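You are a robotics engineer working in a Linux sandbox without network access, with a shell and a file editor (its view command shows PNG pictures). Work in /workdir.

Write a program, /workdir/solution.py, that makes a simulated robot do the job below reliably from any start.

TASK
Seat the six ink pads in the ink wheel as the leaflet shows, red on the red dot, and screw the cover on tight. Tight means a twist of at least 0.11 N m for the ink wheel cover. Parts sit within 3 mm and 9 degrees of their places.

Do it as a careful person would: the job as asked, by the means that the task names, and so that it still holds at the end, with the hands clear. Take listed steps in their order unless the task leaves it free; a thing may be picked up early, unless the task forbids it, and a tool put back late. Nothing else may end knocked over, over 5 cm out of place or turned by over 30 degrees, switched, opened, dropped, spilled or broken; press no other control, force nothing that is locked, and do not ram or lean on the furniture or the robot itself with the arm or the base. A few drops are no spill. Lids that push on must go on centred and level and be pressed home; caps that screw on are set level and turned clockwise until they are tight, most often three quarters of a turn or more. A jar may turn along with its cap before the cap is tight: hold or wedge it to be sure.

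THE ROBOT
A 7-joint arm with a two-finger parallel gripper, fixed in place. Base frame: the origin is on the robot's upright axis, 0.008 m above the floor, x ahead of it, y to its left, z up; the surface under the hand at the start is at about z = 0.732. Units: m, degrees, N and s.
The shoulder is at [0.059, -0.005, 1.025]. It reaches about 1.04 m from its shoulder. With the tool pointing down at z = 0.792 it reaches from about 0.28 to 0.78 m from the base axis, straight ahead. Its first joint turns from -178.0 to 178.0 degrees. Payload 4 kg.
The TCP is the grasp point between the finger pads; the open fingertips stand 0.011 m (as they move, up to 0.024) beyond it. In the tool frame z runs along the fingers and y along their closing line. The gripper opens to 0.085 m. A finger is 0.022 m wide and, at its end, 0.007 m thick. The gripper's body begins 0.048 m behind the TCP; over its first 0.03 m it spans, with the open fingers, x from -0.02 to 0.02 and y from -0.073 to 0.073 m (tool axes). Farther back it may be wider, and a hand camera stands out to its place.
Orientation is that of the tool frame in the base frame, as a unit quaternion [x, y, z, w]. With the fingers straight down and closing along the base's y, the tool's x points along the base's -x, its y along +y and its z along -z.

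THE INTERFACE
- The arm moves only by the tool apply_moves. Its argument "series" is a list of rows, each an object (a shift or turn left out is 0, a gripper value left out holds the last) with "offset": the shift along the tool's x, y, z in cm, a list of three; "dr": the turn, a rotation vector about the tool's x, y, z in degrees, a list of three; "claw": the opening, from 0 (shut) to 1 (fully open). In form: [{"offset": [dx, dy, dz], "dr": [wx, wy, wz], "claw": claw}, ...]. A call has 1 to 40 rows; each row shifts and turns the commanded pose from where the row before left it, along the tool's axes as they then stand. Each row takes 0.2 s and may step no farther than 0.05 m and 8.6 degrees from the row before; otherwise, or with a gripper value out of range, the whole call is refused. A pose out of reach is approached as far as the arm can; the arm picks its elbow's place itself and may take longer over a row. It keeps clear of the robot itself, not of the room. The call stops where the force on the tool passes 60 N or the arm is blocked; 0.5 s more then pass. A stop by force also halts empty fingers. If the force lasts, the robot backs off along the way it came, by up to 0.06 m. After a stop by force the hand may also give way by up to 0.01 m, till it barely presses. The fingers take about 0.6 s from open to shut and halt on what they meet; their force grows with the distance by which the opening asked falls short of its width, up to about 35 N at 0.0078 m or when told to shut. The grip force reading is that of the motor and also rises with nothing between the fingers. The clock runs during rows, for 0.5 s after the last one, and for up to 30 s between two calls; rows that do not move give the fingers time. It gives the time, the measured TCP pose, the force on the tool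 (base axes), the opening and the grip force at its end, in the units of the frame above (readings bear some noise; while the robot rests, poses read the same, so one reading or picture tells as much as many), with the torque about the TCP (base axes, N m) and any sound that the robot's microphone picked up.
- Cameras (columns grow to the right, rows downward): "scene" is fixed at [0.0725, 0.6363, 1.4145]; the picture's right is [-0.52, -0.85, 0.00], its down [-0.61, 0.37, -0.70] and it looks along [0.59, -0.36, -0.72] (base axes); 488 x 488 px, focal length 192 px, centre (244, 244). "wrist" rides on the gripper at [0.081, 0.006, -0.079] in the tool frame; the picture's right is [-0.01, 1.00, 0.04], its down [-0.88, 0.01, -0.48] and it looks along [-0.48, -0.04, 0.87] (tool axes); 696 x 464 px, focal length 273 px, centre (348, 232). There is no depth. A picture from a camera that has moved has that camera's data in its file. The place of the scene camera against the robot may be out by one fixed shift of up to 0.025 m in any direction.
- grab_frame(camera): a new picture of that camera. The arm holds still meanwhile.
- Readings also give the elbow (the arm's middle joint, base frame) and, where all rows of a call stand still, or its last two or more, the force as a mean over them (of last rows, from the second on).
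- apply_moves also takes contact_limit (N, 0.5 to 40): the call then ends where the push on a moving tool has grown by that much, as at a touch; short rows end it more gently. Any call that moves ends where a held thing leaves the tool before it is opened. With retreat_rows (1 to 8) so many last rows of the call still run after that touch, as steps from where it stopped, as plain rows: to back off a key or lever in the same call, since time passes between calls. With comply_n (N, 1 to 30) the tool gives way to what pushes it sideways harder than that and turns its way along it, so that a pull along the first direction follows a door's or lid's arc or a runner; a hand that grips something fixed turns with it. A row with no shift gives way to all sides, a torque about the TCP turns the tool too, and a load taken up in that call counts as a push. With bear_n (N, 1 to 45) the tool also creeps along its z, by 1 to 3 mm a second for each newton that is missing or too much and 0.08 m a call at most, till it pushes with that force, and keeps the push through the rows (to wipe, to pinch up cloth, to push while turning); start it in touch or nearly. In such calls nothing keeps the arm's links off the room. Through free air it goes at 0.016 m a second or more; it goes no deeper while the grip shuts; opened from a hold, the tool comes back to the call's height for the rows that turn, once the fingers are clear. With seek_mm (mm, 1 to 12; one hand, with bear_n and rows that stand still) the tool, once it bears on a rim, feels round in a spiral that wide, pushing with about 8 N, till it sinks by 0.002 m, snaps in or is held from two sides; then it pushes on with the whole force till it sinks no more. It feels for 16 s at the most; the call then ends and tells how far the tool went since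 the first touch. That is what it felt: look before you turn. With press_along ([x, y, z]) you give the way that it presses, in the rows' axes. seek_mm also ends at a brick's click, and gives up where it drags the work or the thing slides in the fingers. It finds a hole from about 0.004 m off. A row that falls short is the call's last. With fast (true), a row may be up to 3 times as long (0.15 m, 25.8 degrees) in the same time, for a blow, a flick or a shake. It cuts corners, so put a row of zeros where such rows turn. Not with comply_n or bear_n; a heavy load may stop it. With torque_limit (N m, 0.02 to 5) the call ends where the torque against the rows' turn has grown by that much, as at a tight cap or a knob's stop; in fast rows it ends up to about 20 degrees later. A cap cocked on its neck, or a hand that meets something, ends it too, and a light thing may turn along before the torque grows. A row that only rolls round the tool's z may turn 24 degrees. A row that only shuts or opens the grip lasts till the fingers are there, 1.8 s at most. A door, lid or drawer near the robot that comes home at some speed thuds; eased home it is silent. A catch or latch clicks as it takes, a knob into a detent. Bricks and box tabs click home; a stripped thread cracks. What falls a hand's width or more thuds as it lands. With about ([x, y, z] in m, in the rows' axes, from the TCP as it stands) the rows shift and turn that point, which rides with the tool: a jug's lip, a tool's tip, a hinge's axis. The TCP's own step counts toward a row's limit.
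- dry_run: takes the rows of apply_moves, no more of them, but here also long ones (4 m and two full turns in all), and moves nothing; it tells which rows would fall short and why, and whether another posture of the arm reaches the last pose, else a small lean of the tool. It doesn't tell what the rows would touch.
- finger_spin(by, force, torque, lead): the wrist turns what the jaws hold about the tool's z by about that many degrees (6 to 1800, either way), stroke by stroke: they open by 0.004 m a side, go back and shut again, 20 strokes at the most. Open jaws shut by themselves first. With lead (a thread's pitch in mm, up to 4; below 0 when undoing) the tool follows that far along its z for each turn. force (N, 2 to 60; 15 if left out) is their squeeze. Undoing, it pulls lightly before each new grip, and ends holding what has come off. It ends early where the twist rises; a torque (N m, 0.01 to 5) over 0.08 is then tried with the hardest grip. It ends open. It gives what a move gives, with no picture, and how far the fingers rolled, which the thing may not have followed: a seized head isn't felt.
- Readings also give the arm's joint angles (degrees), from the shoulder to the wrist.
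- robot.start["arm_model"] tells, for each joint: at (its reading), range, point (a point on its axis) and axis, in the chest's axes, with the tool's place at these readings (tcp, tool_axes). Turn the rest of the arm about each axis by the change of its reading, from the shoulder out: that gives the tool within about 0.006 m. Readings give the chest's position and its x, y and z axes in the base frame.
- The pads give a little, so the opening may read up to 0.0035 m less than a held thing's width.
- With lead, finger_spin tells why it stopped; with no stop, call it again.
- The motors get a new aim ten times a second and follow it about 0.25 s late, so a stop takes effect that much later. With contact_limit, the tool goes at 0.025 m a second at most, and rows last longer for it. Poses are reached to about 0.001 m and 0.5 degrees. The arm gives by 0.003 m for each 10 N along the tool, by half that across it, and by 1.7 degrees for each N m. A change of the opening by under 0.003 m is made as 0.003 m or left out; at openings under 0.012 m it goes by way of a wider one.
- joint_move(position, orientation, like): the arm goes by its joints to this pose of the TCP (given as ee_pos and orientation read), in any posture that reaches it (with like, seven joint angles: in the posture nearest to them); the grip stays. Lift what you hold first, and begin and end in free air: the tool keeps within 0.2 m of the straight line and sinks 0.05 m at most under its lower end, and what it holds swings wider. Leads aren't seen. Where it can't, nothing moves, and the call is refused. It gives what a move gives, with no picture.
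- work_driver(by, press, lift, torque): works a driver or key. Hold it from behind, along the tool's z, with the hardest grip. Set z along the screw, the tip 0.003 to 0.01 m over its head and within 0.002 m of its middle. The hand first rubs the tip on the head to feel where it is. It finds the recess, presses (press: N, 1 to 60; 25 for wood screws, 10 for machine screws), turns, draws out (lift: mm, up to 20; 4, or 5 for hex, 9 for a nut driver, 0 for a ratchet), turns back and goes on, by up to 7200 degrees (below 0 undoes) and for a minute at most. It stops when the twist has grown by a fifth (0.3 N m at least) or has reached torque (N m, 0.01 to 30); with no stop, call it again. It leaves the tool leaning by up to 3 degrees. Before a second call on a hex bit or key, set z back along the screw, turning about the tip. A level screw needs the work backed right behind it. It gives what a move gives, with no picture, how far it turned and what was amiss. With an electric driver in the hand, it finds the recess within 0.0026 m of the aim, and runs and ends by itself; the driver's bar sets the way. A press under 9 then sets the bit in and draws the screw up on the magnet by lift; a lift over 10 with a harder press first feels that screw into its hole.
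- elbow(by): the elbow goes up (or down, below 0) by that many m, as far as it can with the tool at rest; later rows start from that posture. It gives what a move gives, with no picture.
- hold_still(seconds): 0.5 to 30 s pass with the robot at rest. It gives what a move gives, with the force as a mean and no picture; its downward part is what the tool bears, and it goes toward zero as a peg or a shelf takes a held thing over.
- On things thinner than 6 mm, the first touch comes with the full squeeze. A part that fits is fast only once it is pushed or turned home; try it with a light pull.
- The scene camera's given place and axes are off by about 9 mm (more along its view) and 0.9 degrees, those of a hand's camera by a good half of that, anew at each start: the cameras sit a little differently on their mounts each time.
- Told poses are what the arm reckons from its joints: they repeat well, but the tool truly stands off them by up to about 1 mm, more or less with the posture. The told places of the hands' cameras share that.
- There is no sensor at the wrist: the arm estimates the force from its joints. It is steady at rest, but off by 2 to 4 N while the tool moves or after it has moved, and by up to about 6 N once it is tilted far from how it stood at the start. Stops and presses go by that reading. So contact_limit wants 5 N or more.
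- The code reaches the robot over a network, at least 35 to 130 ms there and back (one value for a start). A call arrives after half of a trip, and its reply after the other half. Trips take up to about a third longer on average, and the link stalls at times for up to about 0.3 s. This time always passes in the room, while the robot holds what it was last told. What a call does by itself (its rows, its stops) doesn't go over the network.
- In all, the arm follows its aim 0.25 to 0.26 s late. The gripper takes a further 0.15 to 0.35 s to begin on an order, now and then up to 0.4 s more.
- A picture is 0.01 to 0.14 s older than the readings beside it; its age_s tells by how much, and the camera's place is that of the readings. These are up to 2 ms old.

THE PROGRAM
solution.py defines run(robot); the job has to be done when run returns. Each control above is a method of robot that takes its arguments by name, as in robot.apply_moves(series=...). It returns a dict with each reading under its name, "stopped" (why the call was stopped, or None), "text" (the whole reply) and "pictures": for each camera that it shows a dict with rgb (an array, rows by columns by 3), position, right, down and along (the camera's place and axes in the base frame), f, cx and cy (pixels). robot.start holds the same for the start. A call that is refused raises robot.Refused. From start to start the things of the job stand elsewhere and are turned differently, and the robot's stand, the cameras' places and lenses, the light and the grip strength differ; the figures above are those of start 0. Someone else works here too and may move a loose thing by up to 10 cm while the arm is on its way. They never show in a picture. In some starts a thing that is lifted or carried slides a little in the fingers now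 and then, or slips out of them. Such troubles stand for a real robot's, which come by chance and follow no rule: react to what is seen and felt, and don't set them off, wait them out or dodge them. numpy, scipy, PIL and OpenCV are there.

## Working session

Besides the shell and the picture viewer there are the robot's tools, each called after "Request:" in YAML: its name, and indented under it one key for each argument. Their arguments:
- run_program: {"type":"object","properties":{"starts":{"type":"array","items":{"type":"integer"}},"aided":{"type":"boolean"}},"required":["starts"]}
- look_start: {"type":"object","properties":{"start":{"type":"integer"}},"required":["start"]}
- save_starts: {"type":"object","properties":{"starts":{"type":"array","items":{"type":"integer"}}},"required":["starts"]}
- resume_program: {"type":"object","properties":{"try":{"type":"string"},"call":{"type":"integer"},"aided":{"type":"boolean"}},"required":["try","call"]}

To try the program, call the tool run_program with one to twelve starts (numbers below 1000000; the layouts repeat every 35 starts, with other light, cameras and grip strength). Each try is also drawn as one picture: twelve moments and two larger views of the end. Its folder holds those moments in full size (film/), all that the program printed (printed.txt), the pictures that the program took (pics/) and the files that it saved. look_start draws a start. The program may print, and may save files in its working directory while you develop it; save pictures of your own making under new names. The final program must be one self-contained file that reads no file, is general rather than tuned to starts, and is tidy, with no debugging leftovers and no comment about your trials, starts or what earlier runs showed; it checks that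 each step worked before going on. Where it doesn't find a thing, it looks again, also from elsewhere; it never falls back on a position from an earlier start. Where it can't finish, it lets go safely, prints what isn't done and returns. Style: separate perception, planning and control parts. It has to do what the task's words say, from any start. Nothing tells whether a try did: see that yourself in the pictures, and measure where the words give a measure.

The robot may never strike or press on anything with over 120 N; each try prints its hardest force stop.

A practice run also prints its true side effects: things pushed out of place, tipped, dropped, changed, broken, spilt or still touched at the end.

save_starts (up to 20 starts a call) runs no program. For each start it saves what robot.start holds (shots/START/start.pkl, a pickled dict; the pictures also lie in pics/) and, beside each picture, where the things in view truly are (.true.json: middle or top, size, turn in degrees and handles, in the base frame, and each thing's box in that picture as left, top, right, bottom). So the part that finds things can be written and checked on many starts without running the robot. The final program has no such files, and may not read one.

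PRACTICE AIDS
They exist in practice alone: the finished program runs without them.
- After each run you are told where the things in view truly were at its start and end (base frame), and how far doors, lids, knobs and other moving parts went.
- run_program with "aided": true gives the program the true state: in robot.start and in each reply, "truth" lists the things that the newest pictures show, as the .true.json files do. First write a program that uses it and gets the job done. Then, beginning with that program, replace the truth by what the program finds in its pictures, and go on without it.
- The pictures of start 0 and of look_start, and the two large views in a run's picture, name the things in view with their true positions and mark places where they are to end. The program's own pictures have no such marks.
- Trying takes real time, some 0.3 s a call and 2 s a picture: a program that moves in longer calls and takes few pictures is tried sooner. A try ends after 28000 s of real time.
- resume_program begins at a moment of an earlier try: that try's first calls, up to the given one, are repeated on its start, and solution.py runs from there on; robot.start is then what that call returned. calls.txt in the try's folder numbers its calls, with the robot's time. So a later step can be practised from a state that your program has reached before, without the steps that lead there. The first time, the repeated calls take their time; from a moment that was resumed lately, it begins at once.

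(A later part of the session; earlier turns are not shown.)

```bash
cd /workdir && cat src/4_table.py src/5_fit.py
```

```text
# ---- the leaflet --------------------------------------------------------------------

def blobs(mask, least, most):
    """The connected regions with an area in this range: label image, labels and middles."""
    count, labels, stats, middles = cv2.connectedComponentsWithStats(np.uint8(mask), connectivity=4)
    chosen = [k for k in range(1, count) if least <= stats[k, 4] <= most]
    return labels, chosen, middles[chosen]


def opened(mask, size):
    return cv2.morphologyEx(np.uint8(mask), cv2.MORPH_OPEN, np.ones((size, size), np.uint8))


def read_leaflet(view):
    """The inks, clockwise from red, in the leaflet's drawing from above; None if it isn't seen.

    That drawing is the one whose six petals stand evenly round the black knob.
    """
    rgb = cv2.GaussianBlur(view.rgb, (0, 0), 0.8)
    tints, brightness = tint(rgb), rgb.max(axis=2)
    labels, chosen, petals = blobs(opened((abs(tints) > 0.21) & view.free, 3), 25, 6000)
    surround = cv2.morphologyEx(brightness, cv2.MORPH_CLOSE, np.ones((41, 41), np.uint8))
    _, _, knobs = blobs(opened((brightness < 0.55 * surround) & (abs(tints) < 0.21) & view.free, 3), 15, 2000)
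    hexagon = np.vstack([direction(np.arange(0.0, 360.0, 60.0))[:, :2], [0.0, 0.0]])
    for knob in knobs if len(petals) >= 6 else ():
        offsets = petals - knob
        ring = sorted(np.argsort(np.linalg.norm(offsets, axis=1))[:6], key=lambda k: bearing(offsets[k]))
        drawn = np.vstack([petals[ring], knob])
        warp = cv2.findHomography(drawn, hexagon)[0]
        if warp is None or abs(cv2.perspectiveTransform(drawn[None], warp)[0] - hexagon).max() > 0.1:
            continue
        misses = hue_misses([tints[labels == chosen[k]].mean() for k in ring]).T
        places, inks = linear_sum_assignment(misses ** 2)
        if misses[places, inks].max() < 25:
            return tuple(list(HUES)[ink] for ink in np.roll(inks, -inks.argmin()))
    return None


@dataclass
class Stands:
    """The leaflets' sloping stands: a frame that faces them, and their feet, strip by strip."""
    frame: Pose
    front: np.ndarray
    STRIPS = 0.012 * np.arange(-90, 91)

    @cached_property
    def points(self):
        return self.frame.apply([(foot + rise / STAND_SLOPE + inside, across, rise)
                                 for foot, across in zip(self.front, self.STRIPS) if foot < 0.5
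                                 for rise in np.arange(0.0, 0.29, 0.012) for inside in (0.0, 0.04)])

    def room_before(self, point):
        """How far a point on the table lies in front of the stands."""
        depth, across, _ = self.frame.local(point)
        return np.interp(across, self.STRIPS, self.front) - depth


def find_stands(views, wheel):
    """The stands, from where most views show paper at the table's level; None if none do."""
    chart = Chart(at_height(wheel.centre, wheel.table_z + 0.006), 0.7, 0.004)
    pale, seen = np.zeros((2, chart.size, chart.size))
    ring = wheel.centre + 0.93 * wheel.radius * direction(np.arange(0.0, 360.0, 5.0))[None]
    for view in views:
        rim = view.project(ring)
        if view.shows(rim).sum() > 20:
            white = np.median(view.sample(rim).min(axis=2)[view.shows(rim)])
            rgb, shown = chart.draw(view)
            pale += shown & (rgb.min(axis=2) > 0.62 * white) & (abs(tint(rgb)) < 0.09)
            seen += shown
    offsets = chart.points - wheel.centre
    behind = offsets @ direction(bearing(wheel.centre)) > -0.15
    paper = opened((pale >= 2) & (pale >= 0.7 * seen) & behind & (level_distance(offsets, (0, 0)) > 0.115), 3)
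    labels, chosen, _ = blobs(paper, 80, np.inf)
    feet = offsets[np.isin(labels, chosen)]
    if len(feet) == 0:
        return None
    ways = direction(bearing(wheel.centre) + np.arange(-60.0, 61.0))
    near = feet[np.argsort(level_distance(feet, (0, 0)))[:2500]]
    way = ways[np.percentile(near @ ways.T, 1, axis=0).argmax()]
    frame = upright(at_height(wheel.centre, wheel.table_z), bearing(way))
    depth, across, _ = (feet @ frame.R).T
    front = np.full(len(Stands.STRIPS), 1.0)
    np.minimum.at(front, np.searchsorted(Stands.STRIPS, across - 0.006), depth)
    return Stands(frame, ndimage.grey_opening(front, size=7))


# ---- things on the table ------------------------------------------------------------

def spot(views, chart, feature, contrast):
    """Small patches whose feature stands out all round, best first, as (score, place, feature)."""
    kernel = np.float32(chart.disc(0.009))
    kernel /= kernel.sum()
    reach = int(round(0.032 / chart.step))
    shifts = reach + np.rint(reach * direction(np.arange(0.0, 360.0, 30.0))[:, :2]).astype(int)
    scores, values, weights = 0.0, 0.0, 1e-9
    for view in views:
        rgb, shown = chart.draw(view)
        image = feature(rgb).astype(np.complex64)
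        patch = cv2.filter2D(image.real, -1, kernel) + 1j * cv2.filter2D(image.imag, -1, kernel)
        patch[cv2.filter2D(np.float32(shown), -1, kernel) < 0.99] = np.nan
        ground = np.pad(patch, reach, constant_values=np.nan)
        contrasts = np.sort([contrast(patch, ground[y:y + chart.size, x:x + chart.size]) for x, y in shifts], axis=0)
        weight = np.isfinite(contrasts[6]) * view.detail(chart.points)
        scores += weight * np.nan_to_num(contrasts[:3].mean(axis=0))
        values += weight * np.nan_to_num(patch)
        weights += weight
    values /= weights
    return [(score, chart.point(cell), values[cell[::-1]])
            for score, cell in peaks(scores / weights, 0.026 / chart.step, 0.1, 24)]


def spot_inks(views, chart):
    return spot(views, chart, tint, lambda patch, ground: np.minimum(abs(patch - ground), abs(patch) - 0.1))


def spot_dark(views, chart):
    return spot(views, chart, darkness, lambda patch, ground: (patch - ground).real)


def find_clutter(views, place, wheel, pads):
    """Points on whatever stands on the other kit's blue board near this place, pads aside."""
    chart = Chart(at_height(place, wheel.mat_z + 0.002), 0.14, 0.002)
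    blue, seen = np.zeros((2, chart.size, chart.size))
    for view in views:
        rgb, shown = chart.draw(view)
        covered = view.silhouette([pad.apply(1.1 * pad_solid(wheel.scale)) for pad in pads], Pose())
        shown &= view.sample(view.project(chart.points), covered) == 0
        tints = tint(cv2.blur(rgb, (2, 2)))
        blue += shown & (abs(tints) > 0.18) & (abs(wrap(np.angle(tints, deg=True) - BOARD_HUE)) < 25)
        seen += shown
    labels, chosen, _ = blobs(opened(blue > 0.5 * seen, 5), 300, np.inf)
    if not chosen:
        return np.zeros((0, 3))
    board = np.zeros(blue.shape, np.uint8)
    cv2.fillConvexPoly(board, cv2.convexHull(cv2.findNonZero(np.uint8(np.isin(labels, chosen)))), 1)
    feet = chart.points[opened(board & (blue < 0.12 * seen), 4) > 0]
    return np.vstack([feet[k::4] + UP * rise for k, rise in enumerate(np.linspace(0.004, CLUTTER_HEIGHT, 4))])


def find_bare_mat(views, wheel, taken):
    """Places on the wheel's grey mat, away from the taken points, as (room round it, place)."""
    chart = Chart(at_height(wheel.centre, wheel.mat_z), 0.33, 0.004)
    grey, seen = np.zeros((2, chart.size, chart.size))
    for view in views:
        rgb, shown = chart.draw(view)
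        grey += shown & (abs(tint(cv2.blur(rgb, (3, 3)))) < 0.17)
        seen += shown
    bare = np.uint8((grey > 0.5 * seen) & (level_distance(chart.points, wheel.centre) < 0.32))
    columns, rows = chart.cell(taken).T
    bare[rows, columns] = 0
    room = chart.step * cv2.distanceTransform(bare, cv2.DIST_L2, 5)
    return [(value, chart.point(cell)) for value, cell in peaks(room, 0.04 / chart.step, 0.03, 8)]


# ---- fitting a solid's outline ------------------------------------------------------

SLIDING = (5, 5, 0.04, 0.001, 0.001, 15)    # the freedom of a thing that lies flat at a known height


def outline(view, solid, pose, count=64):
    """Points of a prism along its outline in a view, and their outward normals.

    Sides that are seen at a glancing angle mirror the ground, so their edges are left out.
    """
    corners = view.project(pose.apply(solid))
    hull = cv2.convexHull(np.float32(corners), returnPoints=False)[:, 0]
    hull = np.append(hull, hull[0])
    sides = np.diff(corners[hull], axis=0)
    run = np.r_[0.0, np.linalg.norm(sides, axis=1).cumsum()]
    stops = (np.arange(count) + 0.5) / count * run[-1]
    points = np.column_stack([np.interp(stops, run, solid[hull, axis]) for axis in range(3)])
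    side = np.searchsorted(run, stops) - 1
    outward = unit(sides[side, ::-1] * (1, -1))
    sight = unit(pose.local(view.camera.p) - points)
    on_near_end = (points[:, 2] - solid[:, 2].mean()) * sight[:, 2] > 0
    chords = np.diff(solid[hull], axis=0)[side]
    facing = abs(np.cross(unit(chords * (1, 1, 0)), sight)[:, 2])
    keep = on_near_end | ((facing > 0.35) & (chords[:, 2] == 0))
    return points[keep], outward[keep]


def find_edges(view, likeness, pixels, outward, span):
    """How far out along each normal the likeness ends (pixels), and how sharply (0 if hidden)."""
    steps = 0.5 * np.arange(-int(2 * span) - 7, int(2 * span) + 8)
    lines = pixels[:, None] + steps[:, None] * outward[:, None]
    fall = ndimage.correlate1d(view.sample(lines, likeness), np.r_[[1 / 6] * 6, 0.0, [-1 / 6] * 6], axis=1)
    shown = ndimage.minimum_filter1d(view.shows(lines), 7, axis=1)
    best = (fall * shown * (abs(steps) <= span) * (1.0 - 0.3 * (steps / span) ** 2)).argmax(axis=1)
    change = (np.gradient(np.sqrt(view.sample(lines)), axis=1) ** 2).sum(axis=2)
    change = change * np.exp(-0.5 * ((steps - steps[best, None]) / 1.5) ** 2)
    strength = np.maximum(fall[np.arange(len(best)), best], 1e-3) * shown[:, len(steps) // 2]
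    return change @ steps / (change.sum(axis=1) + 1e-9), strength


@dataclass
class Fit:
    """A solid's pose, and which share of its visible outline lies on clear edges."""
    pose: Pose
    support: float


def settle(solid, guess, sightings, spans, freedom):
    """Draw a solid's outline onto the edges in (view, likeness) pairs.

    spans: how far to search at each pass (mm); freedom: the expected error of the guess along
    and about its own axes (mm and degrees).
    """
    step = np.zeros(6)
    for span in spans:
        pose = guess.nudged(step)
        probes = [guess.nudged(step + probe) for probe in 0.1 * np.eye(6)]
        slopes, misses, strengths, grains = [], [], [], []
        for view, likeness in sightings:
            points, outward = outline(view, solid, pose)
            pixels = view.project(pose.apply(points))
            grain = 1000 * view.camera.local(pose.p)[2] / view.f
            miss, strength = find_edges(view, likeness, pixels, outward, max(span / grain, 2.0))
            moved = view.project([probe.apply(points) for probe in probes]) - pixels
            slopes.append(10 * (moved * outward).sum(axis=2).T)
            misses.append(miss)
            strengths.append(strength)
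            grains.append(np.full(len(miss), grain))
        slopes, misses, strengths, grains = map(np.concatenate, (slopes, misses, strengths, grains))
        clear, left = np.minimum(strengths / 0.25, 1.0), misses
        prior = 1.0 / np.square(freedom)
        for _ in range(3):
            weighted = slopes.T * clear ** 2 / (1.0 + (left / np.maximum(0.25 * span / grains, 0.5)) ** 2)
            change = np.linalg.solve(weighted @ slopes + np.diag(prior), weighted @ misses - prior * step)
            left = misses - slopes @ change
        step += change
    support = (clear * np.exp(-0.5 * left ** 2)).sum() / max((strengths > 0).sum(), 20)
    return Fit(guess.nudged(step), support)


def best_fit(fits):
    return max(fits, key=lambda fit: fit.support, default=None)


def fit_solid(solid, guesses, sightings, levels):
    """The pose of a solid from rough poses of its middle; it likely lies flat at one of the levels."""
    middle = Pose((solid.min(axis=0) + solid.max(axis=0)) / 2 * UP)
    centred = solid - middle.p
    rough = sorted((settle(centred, guess, sightings, (9, 6, 4, 2), (9, 9, 5, 3, 3, 30)) for guess in guesses),
                   key=lambda fit: -fit.support)
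    fit = best_fit(settle(centred, fit.pose, sightings, (4, 3, 2, 1, 1), (5, 5, 5, 15, 15, 15)) for fit in rough[:3])
    heights = np.array(levels) + middle.p[2]
    flat = best_fit(settle(centred, upright(at_height(fit.pose.p, z), fit.pose.yaw), sightings, (3, 2, 1, 1), SLIDING)
                    for z in heights)
    near = fit.pose.tilt < 7 and np.linalg.norm(fit.pose.p - flat.pose.p) < 0.0018
    if near or flat.support > fit.support - 0.09:
        fit = Fit(flat.pose, max(flat.support, fit.support))
    return Fit(fit.pose @ middle.inverse(), fit.support)


def best_views(views, place):
    """Up to four views that show this place whole, from near and from different sides."""
    def merit(view):
        apart = min((angle_between(view.camera.p - place, other.camera.p - place) for other in chosen), default=30)
        return view.detail(place) * min(apart / 30, 1.0) ** 2

    views, chosen = [view for view in views if view.shows(view.project(place + circle(0.018, 8))).all()], []
    while len(chosen) < min(4, len(views)):
        chosen.append(max(views, key=merit))
    return chosen


def candidates(spotter, views, charts, stands):
    """What a spotter finds before the stands, best first, as (place, feature, views of it)."""
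    spots = sorted((found for chart in charts for found in spotter(views, chart)), key=lambda found: -found[0])
    for _, place, feature in spots:
        shown = best_views(views, place)
        if stands.room_before(place) > 0 and level_distance(place, (0, 0)) > 0.29 and len(shown) >= 2:
            yield place, feature, shown


def face_tint(pose, views, scale):
    """The tint of a pad's top in these views; None if it isn't of one even colour, as ink is."""
    face = pose.apply(scale * Chart(PAD_HEIGHT * UP, 0.005, 0.001).points)
    patches = [view.sample(view.project(face)) for view in views]
    spreads = [np.ptp(np.percentile(darkness(patch), (5, 95))) for patch in patches]
    return tint(np.array(patches)).mean() if np.median(spreads) < 0.45 else None


def find_pads(views, charts, wheel, stands):
    """The pads on the charts as (fit, tint)."""
    solid, pads = pad_solid(wheel.scale), []
    for place, colour, shown in itertools.islice(candidates(spot_inks, views, charts, stands), 16 * len(charts)):
        if hue_misses([colour]).min() > 25 or any(level_distance(place, fit.pose.p) < 0.024 for fit, _ in pads):
            continue
        sightings = [(view, inkiness(view.rgb, colour)) for view in shown]
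        guesses = [upright(place + 0.003 * direction(yaw), yaw) for yaw in range(0, 360, 30)]
        fit = fit_solid(solid, guesses, sightings, wheel.levels)
        sunk = wheel.table_z - lowest(fit.pose, [solid])
        colour = face_tint(fit.pose, shown, wheel.scale)
        if fit.support > 0.57 and sunk < (0.009 if fit.pose.tilt < 25 else 0.004) and colour:
            pads.append((fit, colour))
    return pads


def learn_inks(pads):
    """The tint of each ink under this light, if these pads include all six; otherwise None.

    The light shifts all hues alike, and by as much as red differs from orange.
    """
    if len(pads) < len(HUES):
        return None
    tolerance = np.array([8.0, 8.0, 8.0, 22.0, 14.0, 14.0])[:, None]
    doubt = np.array([10.0 * (1.0 - fit.support) for fit, _ in pads])
    matches = []
    for shift in range(-18, 19, 2):
        misses = hue_misses([colour for _, colour in pads], shift) / tolerance
        costs = misses ** 2 + doubt
        inks, chosen = linear_sum_assignment(costs)
        if misses[inks, chosen].max() < 1.0:
            matches.append((costs[inks, chosen].sum(), list(chosen)))
    return {ink: pads[k][1] for ink, k in zip(HUES, min(matches)[1])} if matches else None


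def name_pads(pads, tints):
    """For each ink among these pads, its best fit."""
    named = {}
    for fit, colour in sorted(pads, key=lambda pad: pad[0].support):
        miss, ink = min((abs(np.angle(colour / known, deg=True)), ink) for ink, known in tints.items())
        if miss < 20 and abs(colour) > 0.6 * abs(tints[ink]):
            named[ink] = fit
    return named


def find_cover(views, charts, wheel, stands):
    """The fit of the clear cover, by its black knob, or None."""
    fits = [fit_solid(knob_solid(wheel.scale), [upright(place, yaw) for yaw in (0, 10, 20)],
                      [(view, darkness(view.rgb)) for view in shown], wheel.levels)
            for place, _, shown in itertools.islice(candidates(spot_dark, views, charts, stands), 6 * len(charts))]
    return best_fit(fit for fit in fits if fit.support > 0.76)


def fit_held(view, likeness, solid, pose, resting):
    """Refine the pose of a solid between the fingers.

    One that still rests may have been pushed sideways; one that hangs may have slid down.
    The fingers mostly square a thing up, so only a clear turn in them is believed.
    """
    pivot = Pose(pose.apply(solid.mean(axis=0)), view.tool.R)
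    held = pivot.local(pose.apply(solid))
    freedom = (1.2, 0.3, 0.3, 0.5, 1.0) if resting else (0.6, 0.3, 3.5, 0.5, 2.5)

    def attempt(turn, play):
        guess = pivot.nudged((0, 0, 0, 0, 0, turn))
        return settle(held, guess, [(view, likeness)], (6, 4, 2, 1, 1), (*freedom, play))

    square, turned = attempt(0, 0.7), best_fit(attempt(turn, 15.0) for turn in (0, -12, 12))
    fit = turned if turned.support > square.support + 0.15 else square
    return Fit(fit.pose @ pivot.inverse() @ pose, fit.support)
```

```bash
cd /workdir && cat src/6_kinematics.py src/7_planning.py
```

```text
# =====================================================================================
# Planning
# =====================================================================================

FINGERS_DOWN = np.diag([-1.0, 1.0, -1.0])


def hand_pose(point, heading, lean=(0.0, 0.0, 0.0)):
    """Fingers down with the camera looking toward the heading, then leant by a rotation vector."""
    return Pose(point, rotation(lean) @ rotation(UP * heading) @ FINGERS_DOWN)


def heading_and_lean(pose):
    lean = swing(-UP, pose.R[:, 2])
    return bearing(-(rotation(-lean) @ pose.R)[:, 0]), lean


class Kinematics:
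    """The arm with its elbow up, in the upright plane through shoulder and wrist."""

    def __init__(self, start):
        model = start["arm_model"]
        chest = Pose(start["chest position"], np.array(start["chest axes"]).T)
        turret, shoulder, elbow, wrist = chest.apply(np.array(model["point"])[[0, 1, 3, 5]])
        self.shoulder = at_height(turret, shoulder[2])
        self.upper = np.linalg.norm(elbow - shoulder)
        self.fore = np.linalg.norm(wrist - elbow)
        self.hand = np.linalg.norm(chest.apply(model["tcp"]) - wrist)

    def azimuth(self, point):
        return bearing(point - self.shoulder)

    def heading(self, point, roll):
        """The heading that the last joint gives at this roll, with the fingers down."""
        return self.azimuth(point) + 180.0 + roll

    def roll(self, pose):
        return wrap(heading_and_lean(pose)[0] - self.heading(pose.p, 0.0))

    def to_wrist(self, pose):
        return pose.p - self.hand * pose.R[:, 2] - self.shoulder

    def spare_reach(self, pose):
        return self.upper + self.fore - 0.015 - np.linalg.norm(self.to_wrist(pose))

    def joints(self, pose):
        arm = self.to_wrist(pose)
        cosine = (arm @ arm - self.upper ** 2 - self.fore ** 2) / (2 * self.upper * self.fore)
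        bend = np.arccos(np.clip(cosine, -1.0, 1.0))
        raised = np.arctan2(self.fore * np.sin(bend), self.upper + self.fore * np.cos(bend))
        turn, pitch, bend = bearing(arm), angle_between(arm, UP) - np.degrees(raised), np.degrees(bend)
        wrist = (rotation(UP * turn) @ rotation((0.0, pitch + bend, 0.0))).T @ pose.R
        return np.array([turn, pitch, 0.0, bend, -bearing(wrist[:, 2]), angle_between(wrist[:, 2], UP),
                         bearing(wrist[2])])

    def comfortable(self, pose):
        """Whether the pose keeps every joint well off its limits and singular places."""
        q = self.joints(pose)
        return self.spare_reach(pose) >= 0 and q[3] < 140 and 12 < q[5] < 110 and abs(q[4]) < 150 and abs(q[6]) < 163

    def within_reach(self, pose, pivot):
        """The pose, leant about the pivot toward the arm as far as the reach demands."""
        axis = direction(self.azimuth(pivot) - 90.0)
        for lean in range(0, 60):
            turn = rotation(axis * lean)
            leant = Pose(pivot + turn @ (pose.p - pivot), turn @ pose.R)
            if self.spare_reach(leant) >= 0:
                break
        return leant

    def path(self, start, goal, step):
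        """Poses on the straight way to the goal; the roll never crosses the last joint's stop."""
        (_, lean0), (_, lean1) = heading_and_lean(start), heading_and_lean(goal)
        roll0, roll1 = self.roll(start), self.roll(goal)

        def between(t):
            point = start.p + t * (goal.p - start.p)
            return hand_pose(point, self.heading(point, roll0 + t * (roll1 - roll0)), lean0 + t * (lean1 - lean0))

        count = max(1, int(np.ceil(np.linalg.norm(goal.p - start.p) / step)), int(abs(roll1 - roll0) / 90) + 1)
        while True:
            poses = [between(t) for t in np.linspace(0.0, 1.0, count + 1)]
            turn = max(np.linalg.norm(rotation_vector(a.R.T @ b.R)) for a, b in zip(poses, poses[1:]))
            if turn <= 8.0:
                return poses[1:]
            count = int(np.ceil(count * turn / 7.9))


# ---- the scene ----------------------------------------------------------------------

COVER = "cover"


def called(name):
    return "the cover" if name == COVER else f"the {name} pad"


@dataclass
class Scene:
    """What is known of the table. Each pad goes by its ink's name."""
    wheel: Wheel = None
    stands: Stands = None
    order: tuple = None
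    tints: dict = None
    poses: dict = field(default_factory=dict)
    held: str = None
    clutter: np.ndarray = field(default_factory=lambda: np.zeros((0, 3)))
    misgrips: list = field(default_factory=list)    # tool poses at which a grip has failed

    def solid(self, name):
        return (knob_solid if name == COVER else pad_solid)(self.wheel.scale)

    def likeness(self, name, view):
        return darkness(view.rgb) if name == COVER else inkiness(view.rgb, self.tints[name])

    def middle(self, name):
        return self.poses[name].apply(self.wheel.scale * (KNOB_MIDDLE if name == COVER else PAD_MIDDLE))

    def seat(self, ink):
        return self.wheel.seat(self.order.index(ink))

    def is_seated(self, ink):
        miss = self.seat(ink).inverse() @ self.poses[ink]
        return (np.linalg.norm(miss.apply(PAD_MIDDLE) - PAD_MIDDLE) < 0.0022
                and np.linalg.norm(rotation_vector(miss.R)) < 7.0)

    def is_covered(self):
        return level_distance(self.poses[COVER].p, self.wheel.centre) < 1.9 * self.wheel.radius

    def cover_gap(self):
        """How far the cover is from being screwed down; infinite if it isn't level on the stud."""
        cover, centre = self.poses[COVER], self.wheel.centre
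        on_stud = level_distance(self.middle(COVER), centre) < 0.003 and cover.tilt < 7.0
        return cover.p[2] - centre[2] if on_stud else np.inf

    def move_wheel(self, wheel):
        """Take the wheel's new pose; the seated pads ride along."""
        for ink in list(filter(self.is_seated, self.order)):
            self.poses[ink] = wheel.frame @ self.wheel.frame.inverse() @ self.poses[ink]
        self.wheel = wheel

    def obstacles(self, without=None):
        """Points on all that stands on the table, but for one pad or the cover."""
        if self.wheel is None:
            return self.clutter
        scale = self.wheel.scale
        disc = np.vstack([circle(WHEEL_RADIUS * share, int(120 * share)) for share in (1.0, 0.8, 0.6, 0.4)])
        stud = prism(circle(0.006, 8), [(1.0, 0.012), (1.0, 0.022), (0.5, STUD_HEIGHT)])
        corners = pad_outline()
        edge = np.vstack([corners + k / 3 * (np.roll(corners, 1, axis=0) - corners) for k in range(3)])
        pad = prism(edge, [(1.0, 0.0), (1.0, 0.008), (1.0, PAD_BODY), (0.88, PAD_HEIGHT)])
        cover = np.vstack([disc + COVER_HEIGHT * UP, knob_solid(1.0)])
        parts = [self.clutter, self.wheel.frame.apply(scale * np.vstack([disc, stud]))]
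        parts += [pose.apply(scale * (cover if name == COVER else pad))
                  for name, pose in self.poses.items() if name != without]
        if self.stands:
            parts.append(self.stands.points - 0.008 * self.stands.frame.R[:, 0])
        return np.vstack(parts)


@lru_cache(maxsize=None)
def hand_faces(opening_mm):
    """The bounding planes of each convex part of the hand."""
    solids = finger_solids(opening_mm / 1000) + body_solids()
    return [np.unique(ConvexHull(solid).equations.round(6), axis=0) for solid in solids]


def clearance(pose, opening, obstacles):
    """The least distance from the hand to the obstacle points, up to 0.03."""
    points = pose.local(obstacles)
    points = points[(abs(points - (0.016, 0.0, -0.16)) < (0.13, 0.11, 0.22)).all(axis=1)]
    return min((faces[:, :3] @ points.T + faces[:, 3:]).max(axis=0).min(initial=0.03)
               for faces in hand_faces(round(1000 * opening)))


# ---- grips --------------------------------------------------------------------------

def way_up(pose):
    """The steepest way in which the fingers can slide off what stands between them."""
    return unit(UP - pose.R[2, 1] * pose.R[:, 1])


@dataclass
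class Grip:
    """A way to hold a thing: the tool's pose in the thing's frame before and after the fingers shut.

    The two differ where the fingers come in askew and set the thing straight as they shut.
    """
    reach: Pose
    hold: Pose
    width: float
    cost: float

    @property
    def opening(self):
        return self.width + 0.010

    def moved(self, frame):
        return replace(self, reach=frame @ self.reach, hold=frame @ self.hold)


def make_grip(heading, pitch, askew, width, tips_z, cost):
    """A grip across the z axis, pitched about the closing line, with the fingers' lowest edge at tips_z."""
    contact = Pose((-0.005 * np.clip(pitch / 20, -1, 1), 0.0, tip_reach(width) - 0.004)).inverse()
    turned = hand_pose((0.0, 0.0, 0.0), heading).nudged((0, 0, 0, 0, pitch, 0))
    turned = turned.shifted(UP * (tips_z - lowest(turned @ contact, finger_solids(width))))
    return Grip(turned.nudged((0, 0, 0, askew, 0, 0)) @ contact, turned @ contact, width,
                cost + abs(pitch) / 20 + abs(askew) / 4)


@lru_cache(maxsize=None)
def pad_grips(scale):
    """Grips on two parallel faces are best; those on a long side or end to end serve at need."""
    ways = ([(heading, PAD_WIDTH, 0.0, 0.0) for heading in (15, -15, 165, -165)]
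            + [(heading, 2 * PAD_RADIUS, 0.0, 1.5) for heading in (35, -35, 145, -145)]
            + [(heading, PAD_RADIUS + PAD_TIP, (PAD_RADIUS - PAD_TIP) / 2, 4.0) for heading in (90, -90)])
    tips_z = scale * POCKET_WALL + 0.0018
    return [make_grip(heading, pitch, askew, scale * width, tips_z, cost).moved(Pose((scale * x, 0.0, 0.0)))
            for heading, width, x, cost in ways for pitch in range(-50, 51, 5) for askew in (0, -6, 6, -12, 12)]


@lru_cache(maxsize=None)
def knob_grips(scale):
    return [make_grip(heading, pitch, 0, scale * KNOB_WIDTH, scale * COVER_HEIGHT + 0.005, 0.0)
            for heading in range(15, 360, 30) for pitch in range(-45, 46, 5)]


# ---- poses and paths ----------------------------------------------------------------

@dataclass
class Transfer:
    """A way to take a thing from where it is to a target pose."""
    cost: float = np.inf
    grip: Grip = None
    target: Pose = None


class Planner:
    """Chooses poses and paths that the arm can take without touching anything."""

    def __init__(self, kinematics, scene):
        self.kinematics, self.scene = kinematics, scene

    def vantage(self, place, roll, height, ahead, aside=0.0, tilt=0.0, lean=0.0):
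        """A pose that looks at a place; tilted sideways and leant toward the arm about that place."""
        heading, azimuth = self.kinematics.heading(place, roll), self.kinematics.azimuth(place)
        pose = hand_pose(UP * height + ahead * direction(heading) + aside * direction(heading + 90.0), heading)
        turn = rotation(tilt * direction(azimuth) + lean * direction(azimuth - 90.0))
        return self.kinematics.within_reach(Pose(place, turn) @ pose, place)

    def usable(self, poses, opening):
        obstacles = self.scene.obstacles()
        return [pose for pose in poses
                if self.kinematics.comfortable(pose) and clearance(pose, opening, obstacles) > 0.01]

    def overview(self, turn):
        """Poses high over the table round the wheel; each turn brings others."""
        shoulder, centre = self.kinematics.shoulder, self.scene.wheel.centre
        rounds = [[(18, 0.04, 90), (14, 0.08, 130), (0, 0.06, 150), (-22, 0.08, 150), (-30, 0.10, 90), (-15, 0.20, 45)],
                  [(-40, 0.12, 140), (-20, 0.04, 100), (-25, 0.22, 60), (-5, 0.10, 0), (15, 0.20, -45),
                   (25, 0.06, -100), (5, 0.04, -140), (-15, 0.08, -150)]]
        poses = []
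        for swung, nearer, roll in rounds[turn % 2]:
            outward = direction(self.kinematics.azimuth(centre) + swung * (1 + 0.2 * (turn // 2 % 3)))
            place = at_height(shoulder + (level_distance(centre, shoulder) - nearer) * outward, centre[2])
            poses.append(self.vantage(place, roll, 0.2, 0.04))
        return self.usable(poses, 0.0)

    def close_ups(self, place, opening, start):
        """Three poses that show a place from near and from sides as different as there is room for."""
        height = max(0.075, self.scene.wheel.mat_z + 0.09 - place[2])
        poses = self.usable([self.vantage(place, roll, height, ahead, lean=lean) for roll in range(-150, 151, 30)
                             for ahead, lean in ((-0.035, 0), (0.02, 0), (0.03, 20), (0.03, -15))], opening)
        if len(poses) < 3:
            return poses
        sights = unit(np.array([pose.apply(CAMERA_IN_TOOL) for pose in poses]) - place)
        triples = np.array(list(itertools.combinations(range(len(poses)), 3)))
        a, b, c = sights[triples.T]
        leans = np.array([angle_between(pose.R[:, 2], -UP) for pose in poses])
        merit = abs(np.cross(b - a, c - a)[:, 2]) - 0.004 * leans[triples].sum(axis=1)
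        chosen = [poses[k] for k in triples[merit.argmax()]]
        first, last = (abs(self.kinematics.roll(pose) - self.kinematics.roll(start)) for pose in chosen[::2])
        return chosen if first < last else chosen[::-1]

    def route(self, start, goal, opening, step):
        """A path between two poses in free air, which backs off the stands and rises as it has to."""
        obstacles = self.scene.obstacles(without=self.scene.held)
        away = 0.4 * UP - self.scene.stands.frame.R[:, 0] if self.scene.stands else UP
        wanted = min(0.008, clearance(start, opening, obstacles), clearance(goal, opening, obstacles)) - 0.001
        routes = []
        for detour in (0.0, 0.04, 0.08, 0.12, 0.17):
            stops = [start, start.shifted(detour * away), goal.shifted(detour * away), goal] if detour else [start, goal]
            poses = [pose for a, b in zip(stops, stops[1:]) for pose in self.kinematics.path(a, b, step)]
            room = min(clearance(pose, opening, obstacles) for pose in poses)
            if room >= wanted:
                return poses
            routes.append((room, poses))
        return max(routes, key=lambda route: route[0])[1]

    def strain(self, pose, opening, obstacles):
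        """What it costs to come down to this pose; infinite where it can't be done."""
        wheel = self.scene.wheel
        if (lowest(pose, body_solids()) < wheel.mat_z + 0.012
                or lowest(pose, finger_solids(opening)) < wheel.table_z + 0.002
                or not all(map(self.kinematics.comfortable, (pose, pose.shifted(0.06 * UP))))):
            return np.inf
        room = min(clearance(stop, opening, obstacles) for stop in (pose, pose.shifted(0.015 * way_up(pose))))
        failures = sum(np.linalg.norm(pose.p - other.p) < 0.01 and np.linalg.norm(pose.R - other.R) < 0.4
                       for other in self.scene.misgrips)
        return ((max(0.0, 0.006 - room) / 0.003) ** 2 + 3.0 * failures
                + max(0.0, abs(self.kinematics.roll(pose)) - 130) / 30)

    def transfer(self, name, grips, targets):
        """The cheapest way to take a thing to one of the targets with one of the grips."""
        source, obstacles = self.scene.poses[name], self.scene.obstacles(without=name)
        best = Transfer()
        for grip in sorted(grips, key=lambda grip: grip.cost):
            if grip.cost >= best.cost:
                break
            cost = grip.cost + self.strain(source @ grip.reach, grip.opening, obstacles)
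            for target in targets:
                if cost >= best.cost:
                    break
                total = cost + self.strain(target @ grip.hold, grip.opening, obstacles)
                if total < best.cost:
                    best = Transfer(total, grip, target)
        return best

    def to_seat(self, ink):
        return self.transfer(ink, pad_grips(self.scene.wheel.scale), [self.scene.seat(ink)])

    def to_stud(self):
        wheel = self.scene.wheel
        targets = [upright(wheel.centre + THREAD_DEPTH * UP, yaw) for yaw in range(0, 360, 30)]
        return self.transfer(COVER, knob_grips(wheel.scale), targets)

    def to_bare_mat(self, name, places):
        grips = (knob_grips if name == COVER else pad_grips)(self.scene.wheel.scale)
        return self.transfer(name, grips, [upright(place, yaw) for place in places for yaw in range(0, 360, 30)])

    def knob_hold(self, roll):
        """The upright grip, nearest to this roll, on the knob of the cover on the stud, and the tool's pose."""
        cover, wheel = self.scene.poses[COVER], self.scene.wheel
        cover = upright(at_height(wheel.centre, cover.p[2]), cover.yaw)
        grip = min((grip for grip in knob_grips(wheel.scale) if grip.cost == 0),
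                   key=lambda grip: abs(self.kinematics.roll(cover @ grip.hold) - roll))
        return grip, cover @ grip.hold
```

```bash
cd /workdir && cat src/8_arm.py
```

```text
# =====================================================================================
# Control
# =====================================================================================

class Failure(Exception):
    """The job can't go on."""


class Setback(Exception):
    """A step went wrong, but can be tried again."""


class Arm:
    """Moves the hand to poses and keeps track of the pose that it was last told."""

    def __init__(self, robot):
        self.robot = robot
        self.kinematics = Kinematics(robot.start)
        self.reading = robot.start
        self.aim = self.pose
        self.calibration = Calibration()

    @property
    def pose(self):
        return Pose(self.reading["ee_pos"], Rotation.from_quat(self.reading["orientation"]).as_matrix())

    @property
    def opening(self):
        return self.reading["width"]

    @property
    def twist(self):
        """The torque against a clockwise turn, seen from above."""
        return self.reading["wrist_torque"][2]

    def look(self):
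        picture = self.robot.grab_frame(camera="wrist")["pictures"]["wrist"]
        return View(picture, self.pose, self.opening, self.calibration)

    def look_at_room(self):
        return View(self.robot.grab_frame(camera="scene")["pictures"]["scene"])

    def order(self, control, **arguments):
        try:
            self.reading = control(**arguments)
        except self.robot.Refused as refusal:
            self.aim = self.pose
            raise Setback(f"a move was refused ({refusal})") from refusal

    def follow(self, poses, rest=0, **limits):
        """Go through the poses and rest for some rows; False if the arm was stopped on the way."""
        poses = list(poses) + [poses[-1]] * rest
        for first in range(0, len(poses), 40):
            rows = []
            for pose in poses[first:first + 40]:
                step = self.aim.inverse() @ pose
                rows.append({"offset": np.round(100 * step.p, 5).tolist(),
                             "dr": np.round(rotation_vector(step.R), 4).tolist()})
                self.aim = pose
            self.order(self.robot.apply_moves, series=rows, **limits)
            if self.reading["stopped"] or np.linalg.norm(self.pose.p - self.aim.p) > 0.01:
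                self.aim = self.pose
                return False
        return True

    def glide(self, poses, rest, **limits):
        """Follow poses in free air, where a gap between the hand and the aim shows that the aim has drifted."""
        arrived = self.follow(poses, rest, **limits)
        drift = self.aim.inverse() @ self.pose
        self.aim = self.aim @ Pose(0.7 * drift.p, rotation(0.3 * rotation_vector(drift.R)))
        return arrived

    def go(self, poses, rest):
        if not self.glide(poses, rest):
            raise Setback(self.reading["stopped"] or "the arm fell short")

    def move(self, goal, step=0.01, rest=1):
        self.go(self.kinematics.path(self.aim, goal, step), rest)

    def feel(self, goal, force, step=0.0015):
        """Creep toward the goal; True if the hand met something."""
        return not self.glide(self.kinematics.path(self.aim, goal, step), 1, contact_limit=force)

    def swing_to(self, goal):
        """Go to a pose in free air by the joints, ending with the elbow up."""
        self.order(self.robot.joint_move, position=goal.p.tolist(),
                   orientation=Rotation.from_matrix(goal.R).as_quat().tolist(),
                   like=self.kinematics.joints(goal).tolist())
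        self.aim = self.pose if self.reading["stopped"] else goal

    def unwind(self):
        """Raise the elbow where it has sunk, and swing back high up where the arm has run into its stops."""
        if abs(self.reading["joint angles"][2]) > 55:
            self.order(self.robot.elbow, by=0.3)
            self.aim = self.pose
        joints = np.abs(self.reading["joint angles"])
        if joints[2] > 75 or joints[6] > 172:
            point = self.aim.p + 0.2 * UP - 0.1 * direction(self.kinematics.azimuth(self.aim.p))
            self.glide(self.kinematics.path(self.aim, Pose(point, self.aim.R), 0.02), rest=1)
            self.swing_to(hand_pose(point, self.kinematics.heading(point, 0.0)))

    def grip(self, opening):
        self.order(self.robot.apply_moves, series=[{"claw": min(1.0, float(opening) / MAX_OPENING)}])


class Worker:
    """The arm, with what it takes to get about over the table."""

    FREE_HEIGHT = 0.072     # of the fingertips over the mat, to pass over all that lies there

    def __init__(self, arm, scene):
        self.arm, self.scene = arm, scene
        self.kinematics = arm.kinematics
        self.planner = Planner(arm.kinematics, scene)

    def travel(self, goal, step=0.035, rest=1):
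        self.arm.go(self.planner.route(self.arm.aim, goal, self.arm.opening, step), rest)

    def above(self, pose, opening):
        """The pose, drawn up till the fingers are clear of all that lies on the table."""
        lift = self.scene.wheel.mat_z + self.FREE_HEIGHT - lowest(pose, finger_solids(opening))
        return pose.shifted(max(lift, 0.0) * way_up(pose) / way_up(pose)[2])

    def rise(self):
        self.arm.move(self.above(self.arm.aim, self.arm.opening), rest=2)


class Scout(Worker):
    """Takes the hand's camera round and keeps the scene up to date."""

    LOOKING_OPENING = 0.065
    # Roll, height, ahead, aside and tilt of the views that pin down the camera and the wheel.
    HIGH_VIEWS = [(135, 0.22, 0.0, -0.1), (45, 0.22, 0.06, 0.06), (-45, 0.22, 0.03, 0.1), (-135, 0.22, -0.05)]
    LOW_VIEWS = [(-120, 0.1, 0.03, 0.07), (-60, 0.12, 0.03, 0.0, -20), (0, 0.1, 0.04, -0.05),
                 (60, 0.12, 0.03, 0.0, 20), (120, 0.1, 0.03, -0.07)]

    def __init__(self, arm, scene):
        super().__init__(arm, scene)
        self.overview = []
        self.turns = itertools.count()

    def look_from(self, pose):
        self.arm.unwind()
        self.travel(pose, rest=2)
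        return self.arm.look()

    def seek_wheel(self):
        """Turn to where the wheel seems to be, or else all round, till the hand's camera has it."""
        z = TABLE_HINT + MAT_HEIGHT + PLATE_HEIGHT + 0.006
        hints = spot_wheel(self.arm.look_at_room(), z) + spot_wheel(self.arm.look(), z)
        hints.sort(key=lambda hint: -hint[0])
        for azimuth in [self.kinematics.azimuth(place) for _, place in hints] + [0, -50, -100, 50, 100]:
            point = at_height(self.kinematics.shoulder + 0.45 * direction(azimuth), z + 0.3)
            self.arm.swing_to(hand_pose(point, self.kinematics.heading(point, 120)))
            view = self.arm.look()
            for _, place in spot_wheel(view, z):
                rim = find_rim(view, place, WHEEL_RADIUS, 0.022)
                if rim and find_dot(view, rim) is not None:
                    return rim.centre
        raise Setback("the ink wheel was not found")

    def sight_wheel(self, centre, views):
        sightings = []
        for settings in views:
            view = self.look_from(self.planner.vantage(centre, *settings))
            self.overview.append(view)
            for guess in [centre] + [place for _, place in spot_wheel(view, centre[2])]:
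                rim = find_rim(view, guess, WHEEL_RADIUS, 0.022)
                dot = rim and find_dot(view, rim)
                if dot is not None and level_distance(rim.centre, centre) < 0.05:
                    sightings.append((view, rim, view.project(dot)))
                    break
        if len(sightings) < 3:
            raise Setback("the wheel is not where it was")
        return sightings

    def touch_plate(self, wheel):
        """The plate's height, by a light touch in the nearest pocket."""
        spot = min((wheel.seat(slot).p for slot in range(1, 6)), key=np.linalg.norm)
        floor = hand_pose(spot + tip_reach(0.0) * UP, self.kinematics.heading(spot, 120))
        self.travel(floor.shifted(0.06 * UP))
        self.arm.feel(floor.shifted(0.01 * UP), force=10, step=0.005)
        touched = self.arm.feel(floor.shifted(-0.008 * UP), force=5)
        z = self.arm.pose.p[2] - tip_reach(0.0)
        self.arm.move(floor.shifted(0.09 * UP), step=0.02)
        if not touched or abs(z - wheel.centre[2]) > 0.004:
            raise Setback("the wheel's plate is not where it was seen")
        return z

    def measure_wheel(self):
        """Calibrate the hand's camera on the wheel, and the wheel by the camera and a touch."""
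        def solve(plate_z=None):
            calibration, wheel, misfit = calibrate(sightings, plate_z)
            if misfit > 1.6:
                raise Setback("the views of the wheel disagree")
            self.arm.calibration = calibration
            return wheel

        self.arm.grip(0.0)
        self.overview = []
        sightings = self.sight_wheel(self.seek_wheel(), self.HIGH_VIEWS)
        sightings += self.sight_wheel(solve().centre, self.LOW_VIEWS)
        self.scene.wheel = solve(self.touch_plate(solve()))
        for view in self.overview:
            view.correct(self.arm.calibration)

    def look_over(self):
        self.arm.grip(0.0)
        return [self.look_from(pose) for pose in self.planner.overview(next(self.turns))]

    def look_closely(self, place):
        self.arm.grip(self.LOOKING_OPENING)
        return [self.look_from(pose) for pose in self.planner.close_ups(place, self.LOOKING_OPENING, self.arm.aim)]

    def identify(self, name, views, place, half, rises=(0.0, 0.014, 0.028)):
        """Fits, by name, of the cover or else of all pads round a place, at these heights over the mat."""
        scene, wheel = self.scene, self.scene.wheel
        z = wheel.mat_z + wheel.scale * (0.036 if name == COVER else 0.009)
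        charts = [Chart(at_height(place, z + rise), half, 0.003 if half > 0.2 else 0.002) for rise in rises]
        if name == COVER:
            fit = find_cover(views, charts, wheel, scene.stands)
            return {COVER: fit} if fit else {}
        pads = find_pads(views, charts, wheel, scene.stands)
        scene.tints = scene.tints or learn_inks(pads)
        return name_pads(pads, scene.tints) if scene.tints else {}

    def take_stock(self):
        """Read the leaflet and find its stand, the six pads and the cover."""
        scene, earlier = self.scene, list(self.overview)
        scene.stands = find_stands(self.overview, scene.wheel)
        for _ in range(5):
            views = self.look_over()
            self.overview += views
            scene.stands = find_stands(self.overview, scene.wheel)
            readings = Counter(filter(None, map(read_leaflet, self.overview)))
            if readings and max(readings.values()) >= max(2, 0.7 * sum(readings.values())):
                scene.order = max(readings, key=readings.get)
            for name in ("red", COVER) if scene.stands else ():
                for found, fit in self.identify(name, earlier + views, scene.wheel.centre, 0.55, (0.0,)).items():
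                    scene.poses[found] = fit.pose
            if scene.order and len(scene.poses) == len(HUES) + 1:
                return
            earlier = views
        raise Failure("not all parts were found" if scene.order else "the leaflet could not be read")

    def update(self, name, views, place, half):
        """Note where these views show a thing, and any others that are plain to see; False if they don't."""
        fits = self.identify(name, views, place, half) if views else {}
        for found, fit in fits.items():
            if found == name or fit.support > 0.82:
                self.scene.poses[found] = fit.pose
        return name in fits

    def search(self, name):
        """Look over the whole table for a thing that isn't where it was."""
        views = []
        for _ in range(3):
            views += self.look_over()
            if self.update(name, views, self.scene.wheel.centre, 0.6):
                return
        raise Failure(f"{called(name)} is nowhere to be seen")

    def is_there(self, name, views, within):
        """Whether the views show the thing within this distance of where the scene has it."""
        scene = self.scene
        sightings = [(view, scene.likeness(name, view)) for view in views]
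        fit = settle(scene.solid(name), scene.poses[name], sightings, (3, 2, 1), SLIDING)
        return fit.support > 0.48 and np.linalg.norm(fit.pose.p - scene.poses[name].p) < within

    def locate(self, name):
        """Find a thing's exact pose, and what stands round it, from close by."""
        scene = self.scene
        for _ in range(5):
            place = scene.middle(name)
            views = self.look_closely(place)
            if not self.update(name, views, place, 0.15):
                self.search(name)
            elif level_distance(scene.middle(name), place) < 0.02 and self.is_there(name, views[-1:], 0.002):
                pads = [pose for other, pose in scene.poses.items() if other != COVER]
                scene.clutter = find_clutter(self.overview + views, place, scene.wheel, pads)
                return
        raise Setback(f"{called(name)} could not be made out")

    def follow_wheel(self, view):
        """Follow a small shift of the wheel by this view; False if it doesn't show the wheel there."""
        wheel = refind_wheel(view, self.scene.wheel, 0.008)
        if wheel is None or level_distance(wheel.centre, self.scene.wheel.centre) > 0.01:
            return False
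        self.scene.move_wheel(wheel)
        return True

    def find_wheel_again(self):
        """Look down on the open wheel, wherever it has gone."""
        scene, known = self.scene, self.scene.wheel
        self.arm.grip(0.0)
        poses = [self.planner.vantage(known.centre, roll, height, 0.04)
                 for height in (0.14, 0.22) for roll in (0, 70, -70)]
        for view in map(self.look_from, self.planner.usable(poses, 0.0)):
            for place in [known.centre] + [place for _, place in spot_wheel(view, known.centre[2])]:
                wheel = refind_wheel(view, replace(known, centre=place), 0.015)
                if wheel and view.shows(view.project([wheel.seat(slot).p for slot in range(6)])).all():
                    scene.move_wheel(turned_to_red(view, wheel, scene.tints["red"]))
                    return
        raise Setback("the wheel could not be made out")

    def sees_seated(self, ink, views):
        """Whether the views show this ink's pad in its pocket."""
        self.scene.poses[ink] = self.scene.seat(ink)
        return self.is_there(ink, views, 0.0022)

    def unseated_inks(self):
        """The inks whose pockets lack their pads; those that should be in are looked at afresh."""
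        seated = list(filter(self.scene.is_seated, self.scene.order))
        if seated:
            self.find_wheel_again()
            views = self.look_closely(self.scene.wheel.centre + 0.03 * UP)
            seated = [ink for ink in seated if self.sees_seated(ink, views)]
        return [ink for ink in self.scene.order if ink not in seated]

    def bare_places(self, name):
        """Places on the mat with room for this thing."""
        spots = find_bare_mat(self.look_over(), self.scene.wheel, self.scene.obstacles(without=name))
        needed = 0.8 * self.scene.wheel.radius if name == COVER else 0.035
        return [place for room, place in spots
                if room > needed and level_distance(place, self.scene.wheel.centre) > 1.3 * needed + self.scene.wheel.radius]


class Hand(Worker):
    """Picks things up, carries them, sets them down and turns the cover's knob."""

    STROKE = 180.0          # of each turn of the knob
    PRESS = 0.002           # aiming this much lower holds the wheel down on its mat

    def __init__(self, arm, scene, scout):
        super().__init__(arm, scene)
        self.scout = scout
        self.grip = None
        self.source = None
        self.wheel_is_sure = False

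    def shut(self, name, opening=0.0):
        self.arm.grip(opening)
        if abs(self.arm.opening - self.grip.width) > 0.004:
            raise Setback(f"the fingers missed {called(name)}")

    def reach(self, goal):
        self.arm.feel(goal, force=9, step=0.003)
        if np.linalg.norm(self.arm.pose.p - goal.p) > 0.003:
            raise Setback("the fingers met something")

    def pick(self, name, grip):
        arm, scene = self.arm, self.scene
        self.source = scene.poses[name]
        goal = self.source @ grip.reach
        self.travel(self.above(goal, grip.opening))
        arm.grip(grip.opening)
        arm.move(goal.shifted(0.035 * way_up(goal)), rest=2)
        if not self.scout.is_there(name, [arm.look()], 0.002):
            raise Setback(f"{called(name)} is not where it was")
        scene.misgrips.append(goal)
        self.reach(goal)
        scene.held = name
        self.grip = replace(grip, hold=grip.hold @ Pose(goal.local(arm.pose.p) * (1, 0, 1)))
        self.shut(name)
        self.check_hold(arm.look(), resting=True)
        scene.misgrips.pop()

    def check_hold(self, view, resting=False):
        """See how the thing sits between the fingers now."""
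        scene, name = self.scene, self.scene.held
        expected = view.tool @ self.grip.hold.inverse()
        fit = fit_held(view, scene.likeness(name, view), scene.solid(name), expected, resting)
        if self.arm.opening < self.grip.width - 0.004:
            raise Setback(f"{called(name)} is slipping out")
        if fit.support > 0.45:
            self.grip = replace(self.grip, hold=fit.pose.inverse() @ view.tool)

    def carry(self, target):
        """Lift what is held and bring it over the target, high enough to clear the stud and the knob."""
        def raised(thing):
            bottom = thing.p[2] if self.scene.held == COVER else lowest(thing, [self.scene.solid(self.scene.held)])
            return thing.shifted((self.scene.wheel.mat_z + 0.059 - bottom) * UP) @ self.grip.hold

        self.arm.move(raised(self.arm.aim @ self.grip.hold.inverse()), rest=0)
        self.travel(raised(target), step=0.025, rest=2)

    def lower(self, target):
        """Lower what is held, with stops that steer it true, till it bears; how far it is still up."""
        arm, goal = self.arm, target @ self.grip.hold
        for height in (0.022, 0.012):
            arm.feel(goal.shifted(height * UP), force=10, step=0.004)
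        arm.feel(goal.shifted(-0.008 * UP), force=7)
        if arm.opening < self.grip.width - 0.004:
            raise Setback(f"{called(self.scene.held)} has slipped out")
        return arm.pose.p[2] - goal.p[2]

    def release(self):
        """Open the fingers just enough and draw them off."""
        scene = self.scene
        if scene.held:
            pose = self.arm.pose @ self.grip.hold.inverse()
            scene.poses[scene.held] = pose.at_height(min(pose.p[2], scene.wheel.centre[2] + THREAD_DEPTH))
            scene.held = None
        if 0.015 < self.arm.opening < 0.05:
            self.arm.grip(self.arm.opening + 0.010)
        self.rise()

    def set_down(self, target):
        self.carry(target)
        self.lower(target)
        self.release()

    def let_go(self):
        """Put back whatever is still held, and lift the hand clear."""
        if self.scene.held:
            self.arm.grip(0.0)
            shift = (self.arm.pose @ self.grip.hold.inverse()).p - self.source.p
            if self.arm.opening > 0.015 and np.linalg.norm(shift) > 0.006:
                self.set_down(self.source)
        self.release()

    def set_aside(self, name, transfer):
        self.pick(name, transfer.grip)
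        self.set_down(transfer.target)

    def put_on_wheel(self, name, transfer):
        """Take a pad to its pocket or the cover to the stud, and let go once it has sunk in."""
        scene, on_wheel = self.scene, self.scene.wheel.frame.inverse() @ transfer.target
        self.pick(name, transfer.grip)
        self.carry(transfer.target)
        for shift in ((0, 0), (1.4, 0), (-1.4, 0), (0, 1.4), (0, -1.4)):
            view = self.arm.look()
            self.check_hold(view)
            if not self.scout.follow_wheel(view) and not self.wheel_is_sure:
                self.let_go()
                self.scout.find_wheel_again()
                self.wheel_is_sure = True
                raise Setback("the wheel was not seen in its place")
            target = scene.wheel.frame @ on_wheel
            heading = upright((0, 0, 0), (target @ self.grip.hold).yaw)
            if self.lower(target.shifted(heading.apply((*shift, 0)) / 1000)) < 0.0045:
                self.wheel_is_sure = False
                return self.release()
            self.arm.move(self.arm.aim.shifted(0.02 * UP), rest=2)
        raise Setback(f"{called(name)} does not go in")

    def straddle_knob(self, roll):
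        """Bring the open fingers down round the knob of the cover on the stud."""
        self.grip, start = self.planner.knob_hold(roll)
        self.travel(self.above(start, self.grip.opening))
        self.arm.grip(self.grip.opening)
        self.reach(start)

    def ease_off(self):
        """Open the fingers and return the twist that goes with that.

        The twist's reading wanders as the arm moves, so only this change is trusted.
        """
        twist = self.arm.twist
        self.arm.grip(self.grip.opening)
        return twist - self.arm.twist

    def stroke(self, degrees):
        """Turn the knob clockwise by so much, with a grip that slips before the wheel does; True if it resists."""
        arm, scene = self.arm, self.scene
        self.grip, start = self.planner.knob_hold(degrees / 2)
        arm.move(start)
        self.shut(COVER, self.grip.width - 0.003)
        helix = [start.nudged((0, 0, 1000 * (self.PRESS + THREAD_PITCH * angle / 360), 0, 0, angle))
                 for angle in np.linspace(0.0, degrees, 40)]
        stopped = not arm.follow(helix, torque_limit=0.25)
        turned = self.kinematics.roll(start) - self.kinematics.roll(arm.pose)
        cover = scene.poses[COVER].nudged((0, 0, -1000 * THREAD_PITCH * turned / 360, 0, 0, -turned))
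        scene.poses[COVER] = cover.at_height(max(cover.p[2], scene.wheel.centre[2]))
        return self.ease_off() > TIGHT_TWIST or stopped

    def pull_tight(self):
        """Turn on degree by degree with the hardest grip; True if the twist gets well past tight."""
        arm, slack = self.arm, self.arm.twist
        self.shut(COVER)
        arm.follow([arm.aim.shifted(-self.PRESS * UP)], rest=1)
        for _ in range(8):
            arm.follow([arm.aim.nudged((0, 0, 0, 0, 0, 1.0))], rest=1)
            if arm.twist - slack > 3 * TIGHT_TWIST:
                break
        return self.ease_off() > 2 * TIGHT_TWIST

    def screw_down(self):
        """Turn the cover clockwise, stroke by stroke; True once it has twice proved tight."""
        self.straddle_knob(self.STROKE / 2)
        proofs = 0
        for _ in range(18):
            proofs += self.stroke(self.STROKE) and self.pull_tight()
            if proofs == 2:
                break
        self.rise()
        return proofs == 2

    def unscrew(self):
        """Back off a cover that has jammed near the top of its thread."""
        self.straddle_knob(-self.STROKE / 2)
        for _ in range(4):
            self.stroke(-self.STROKE)
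        self.rise()
```

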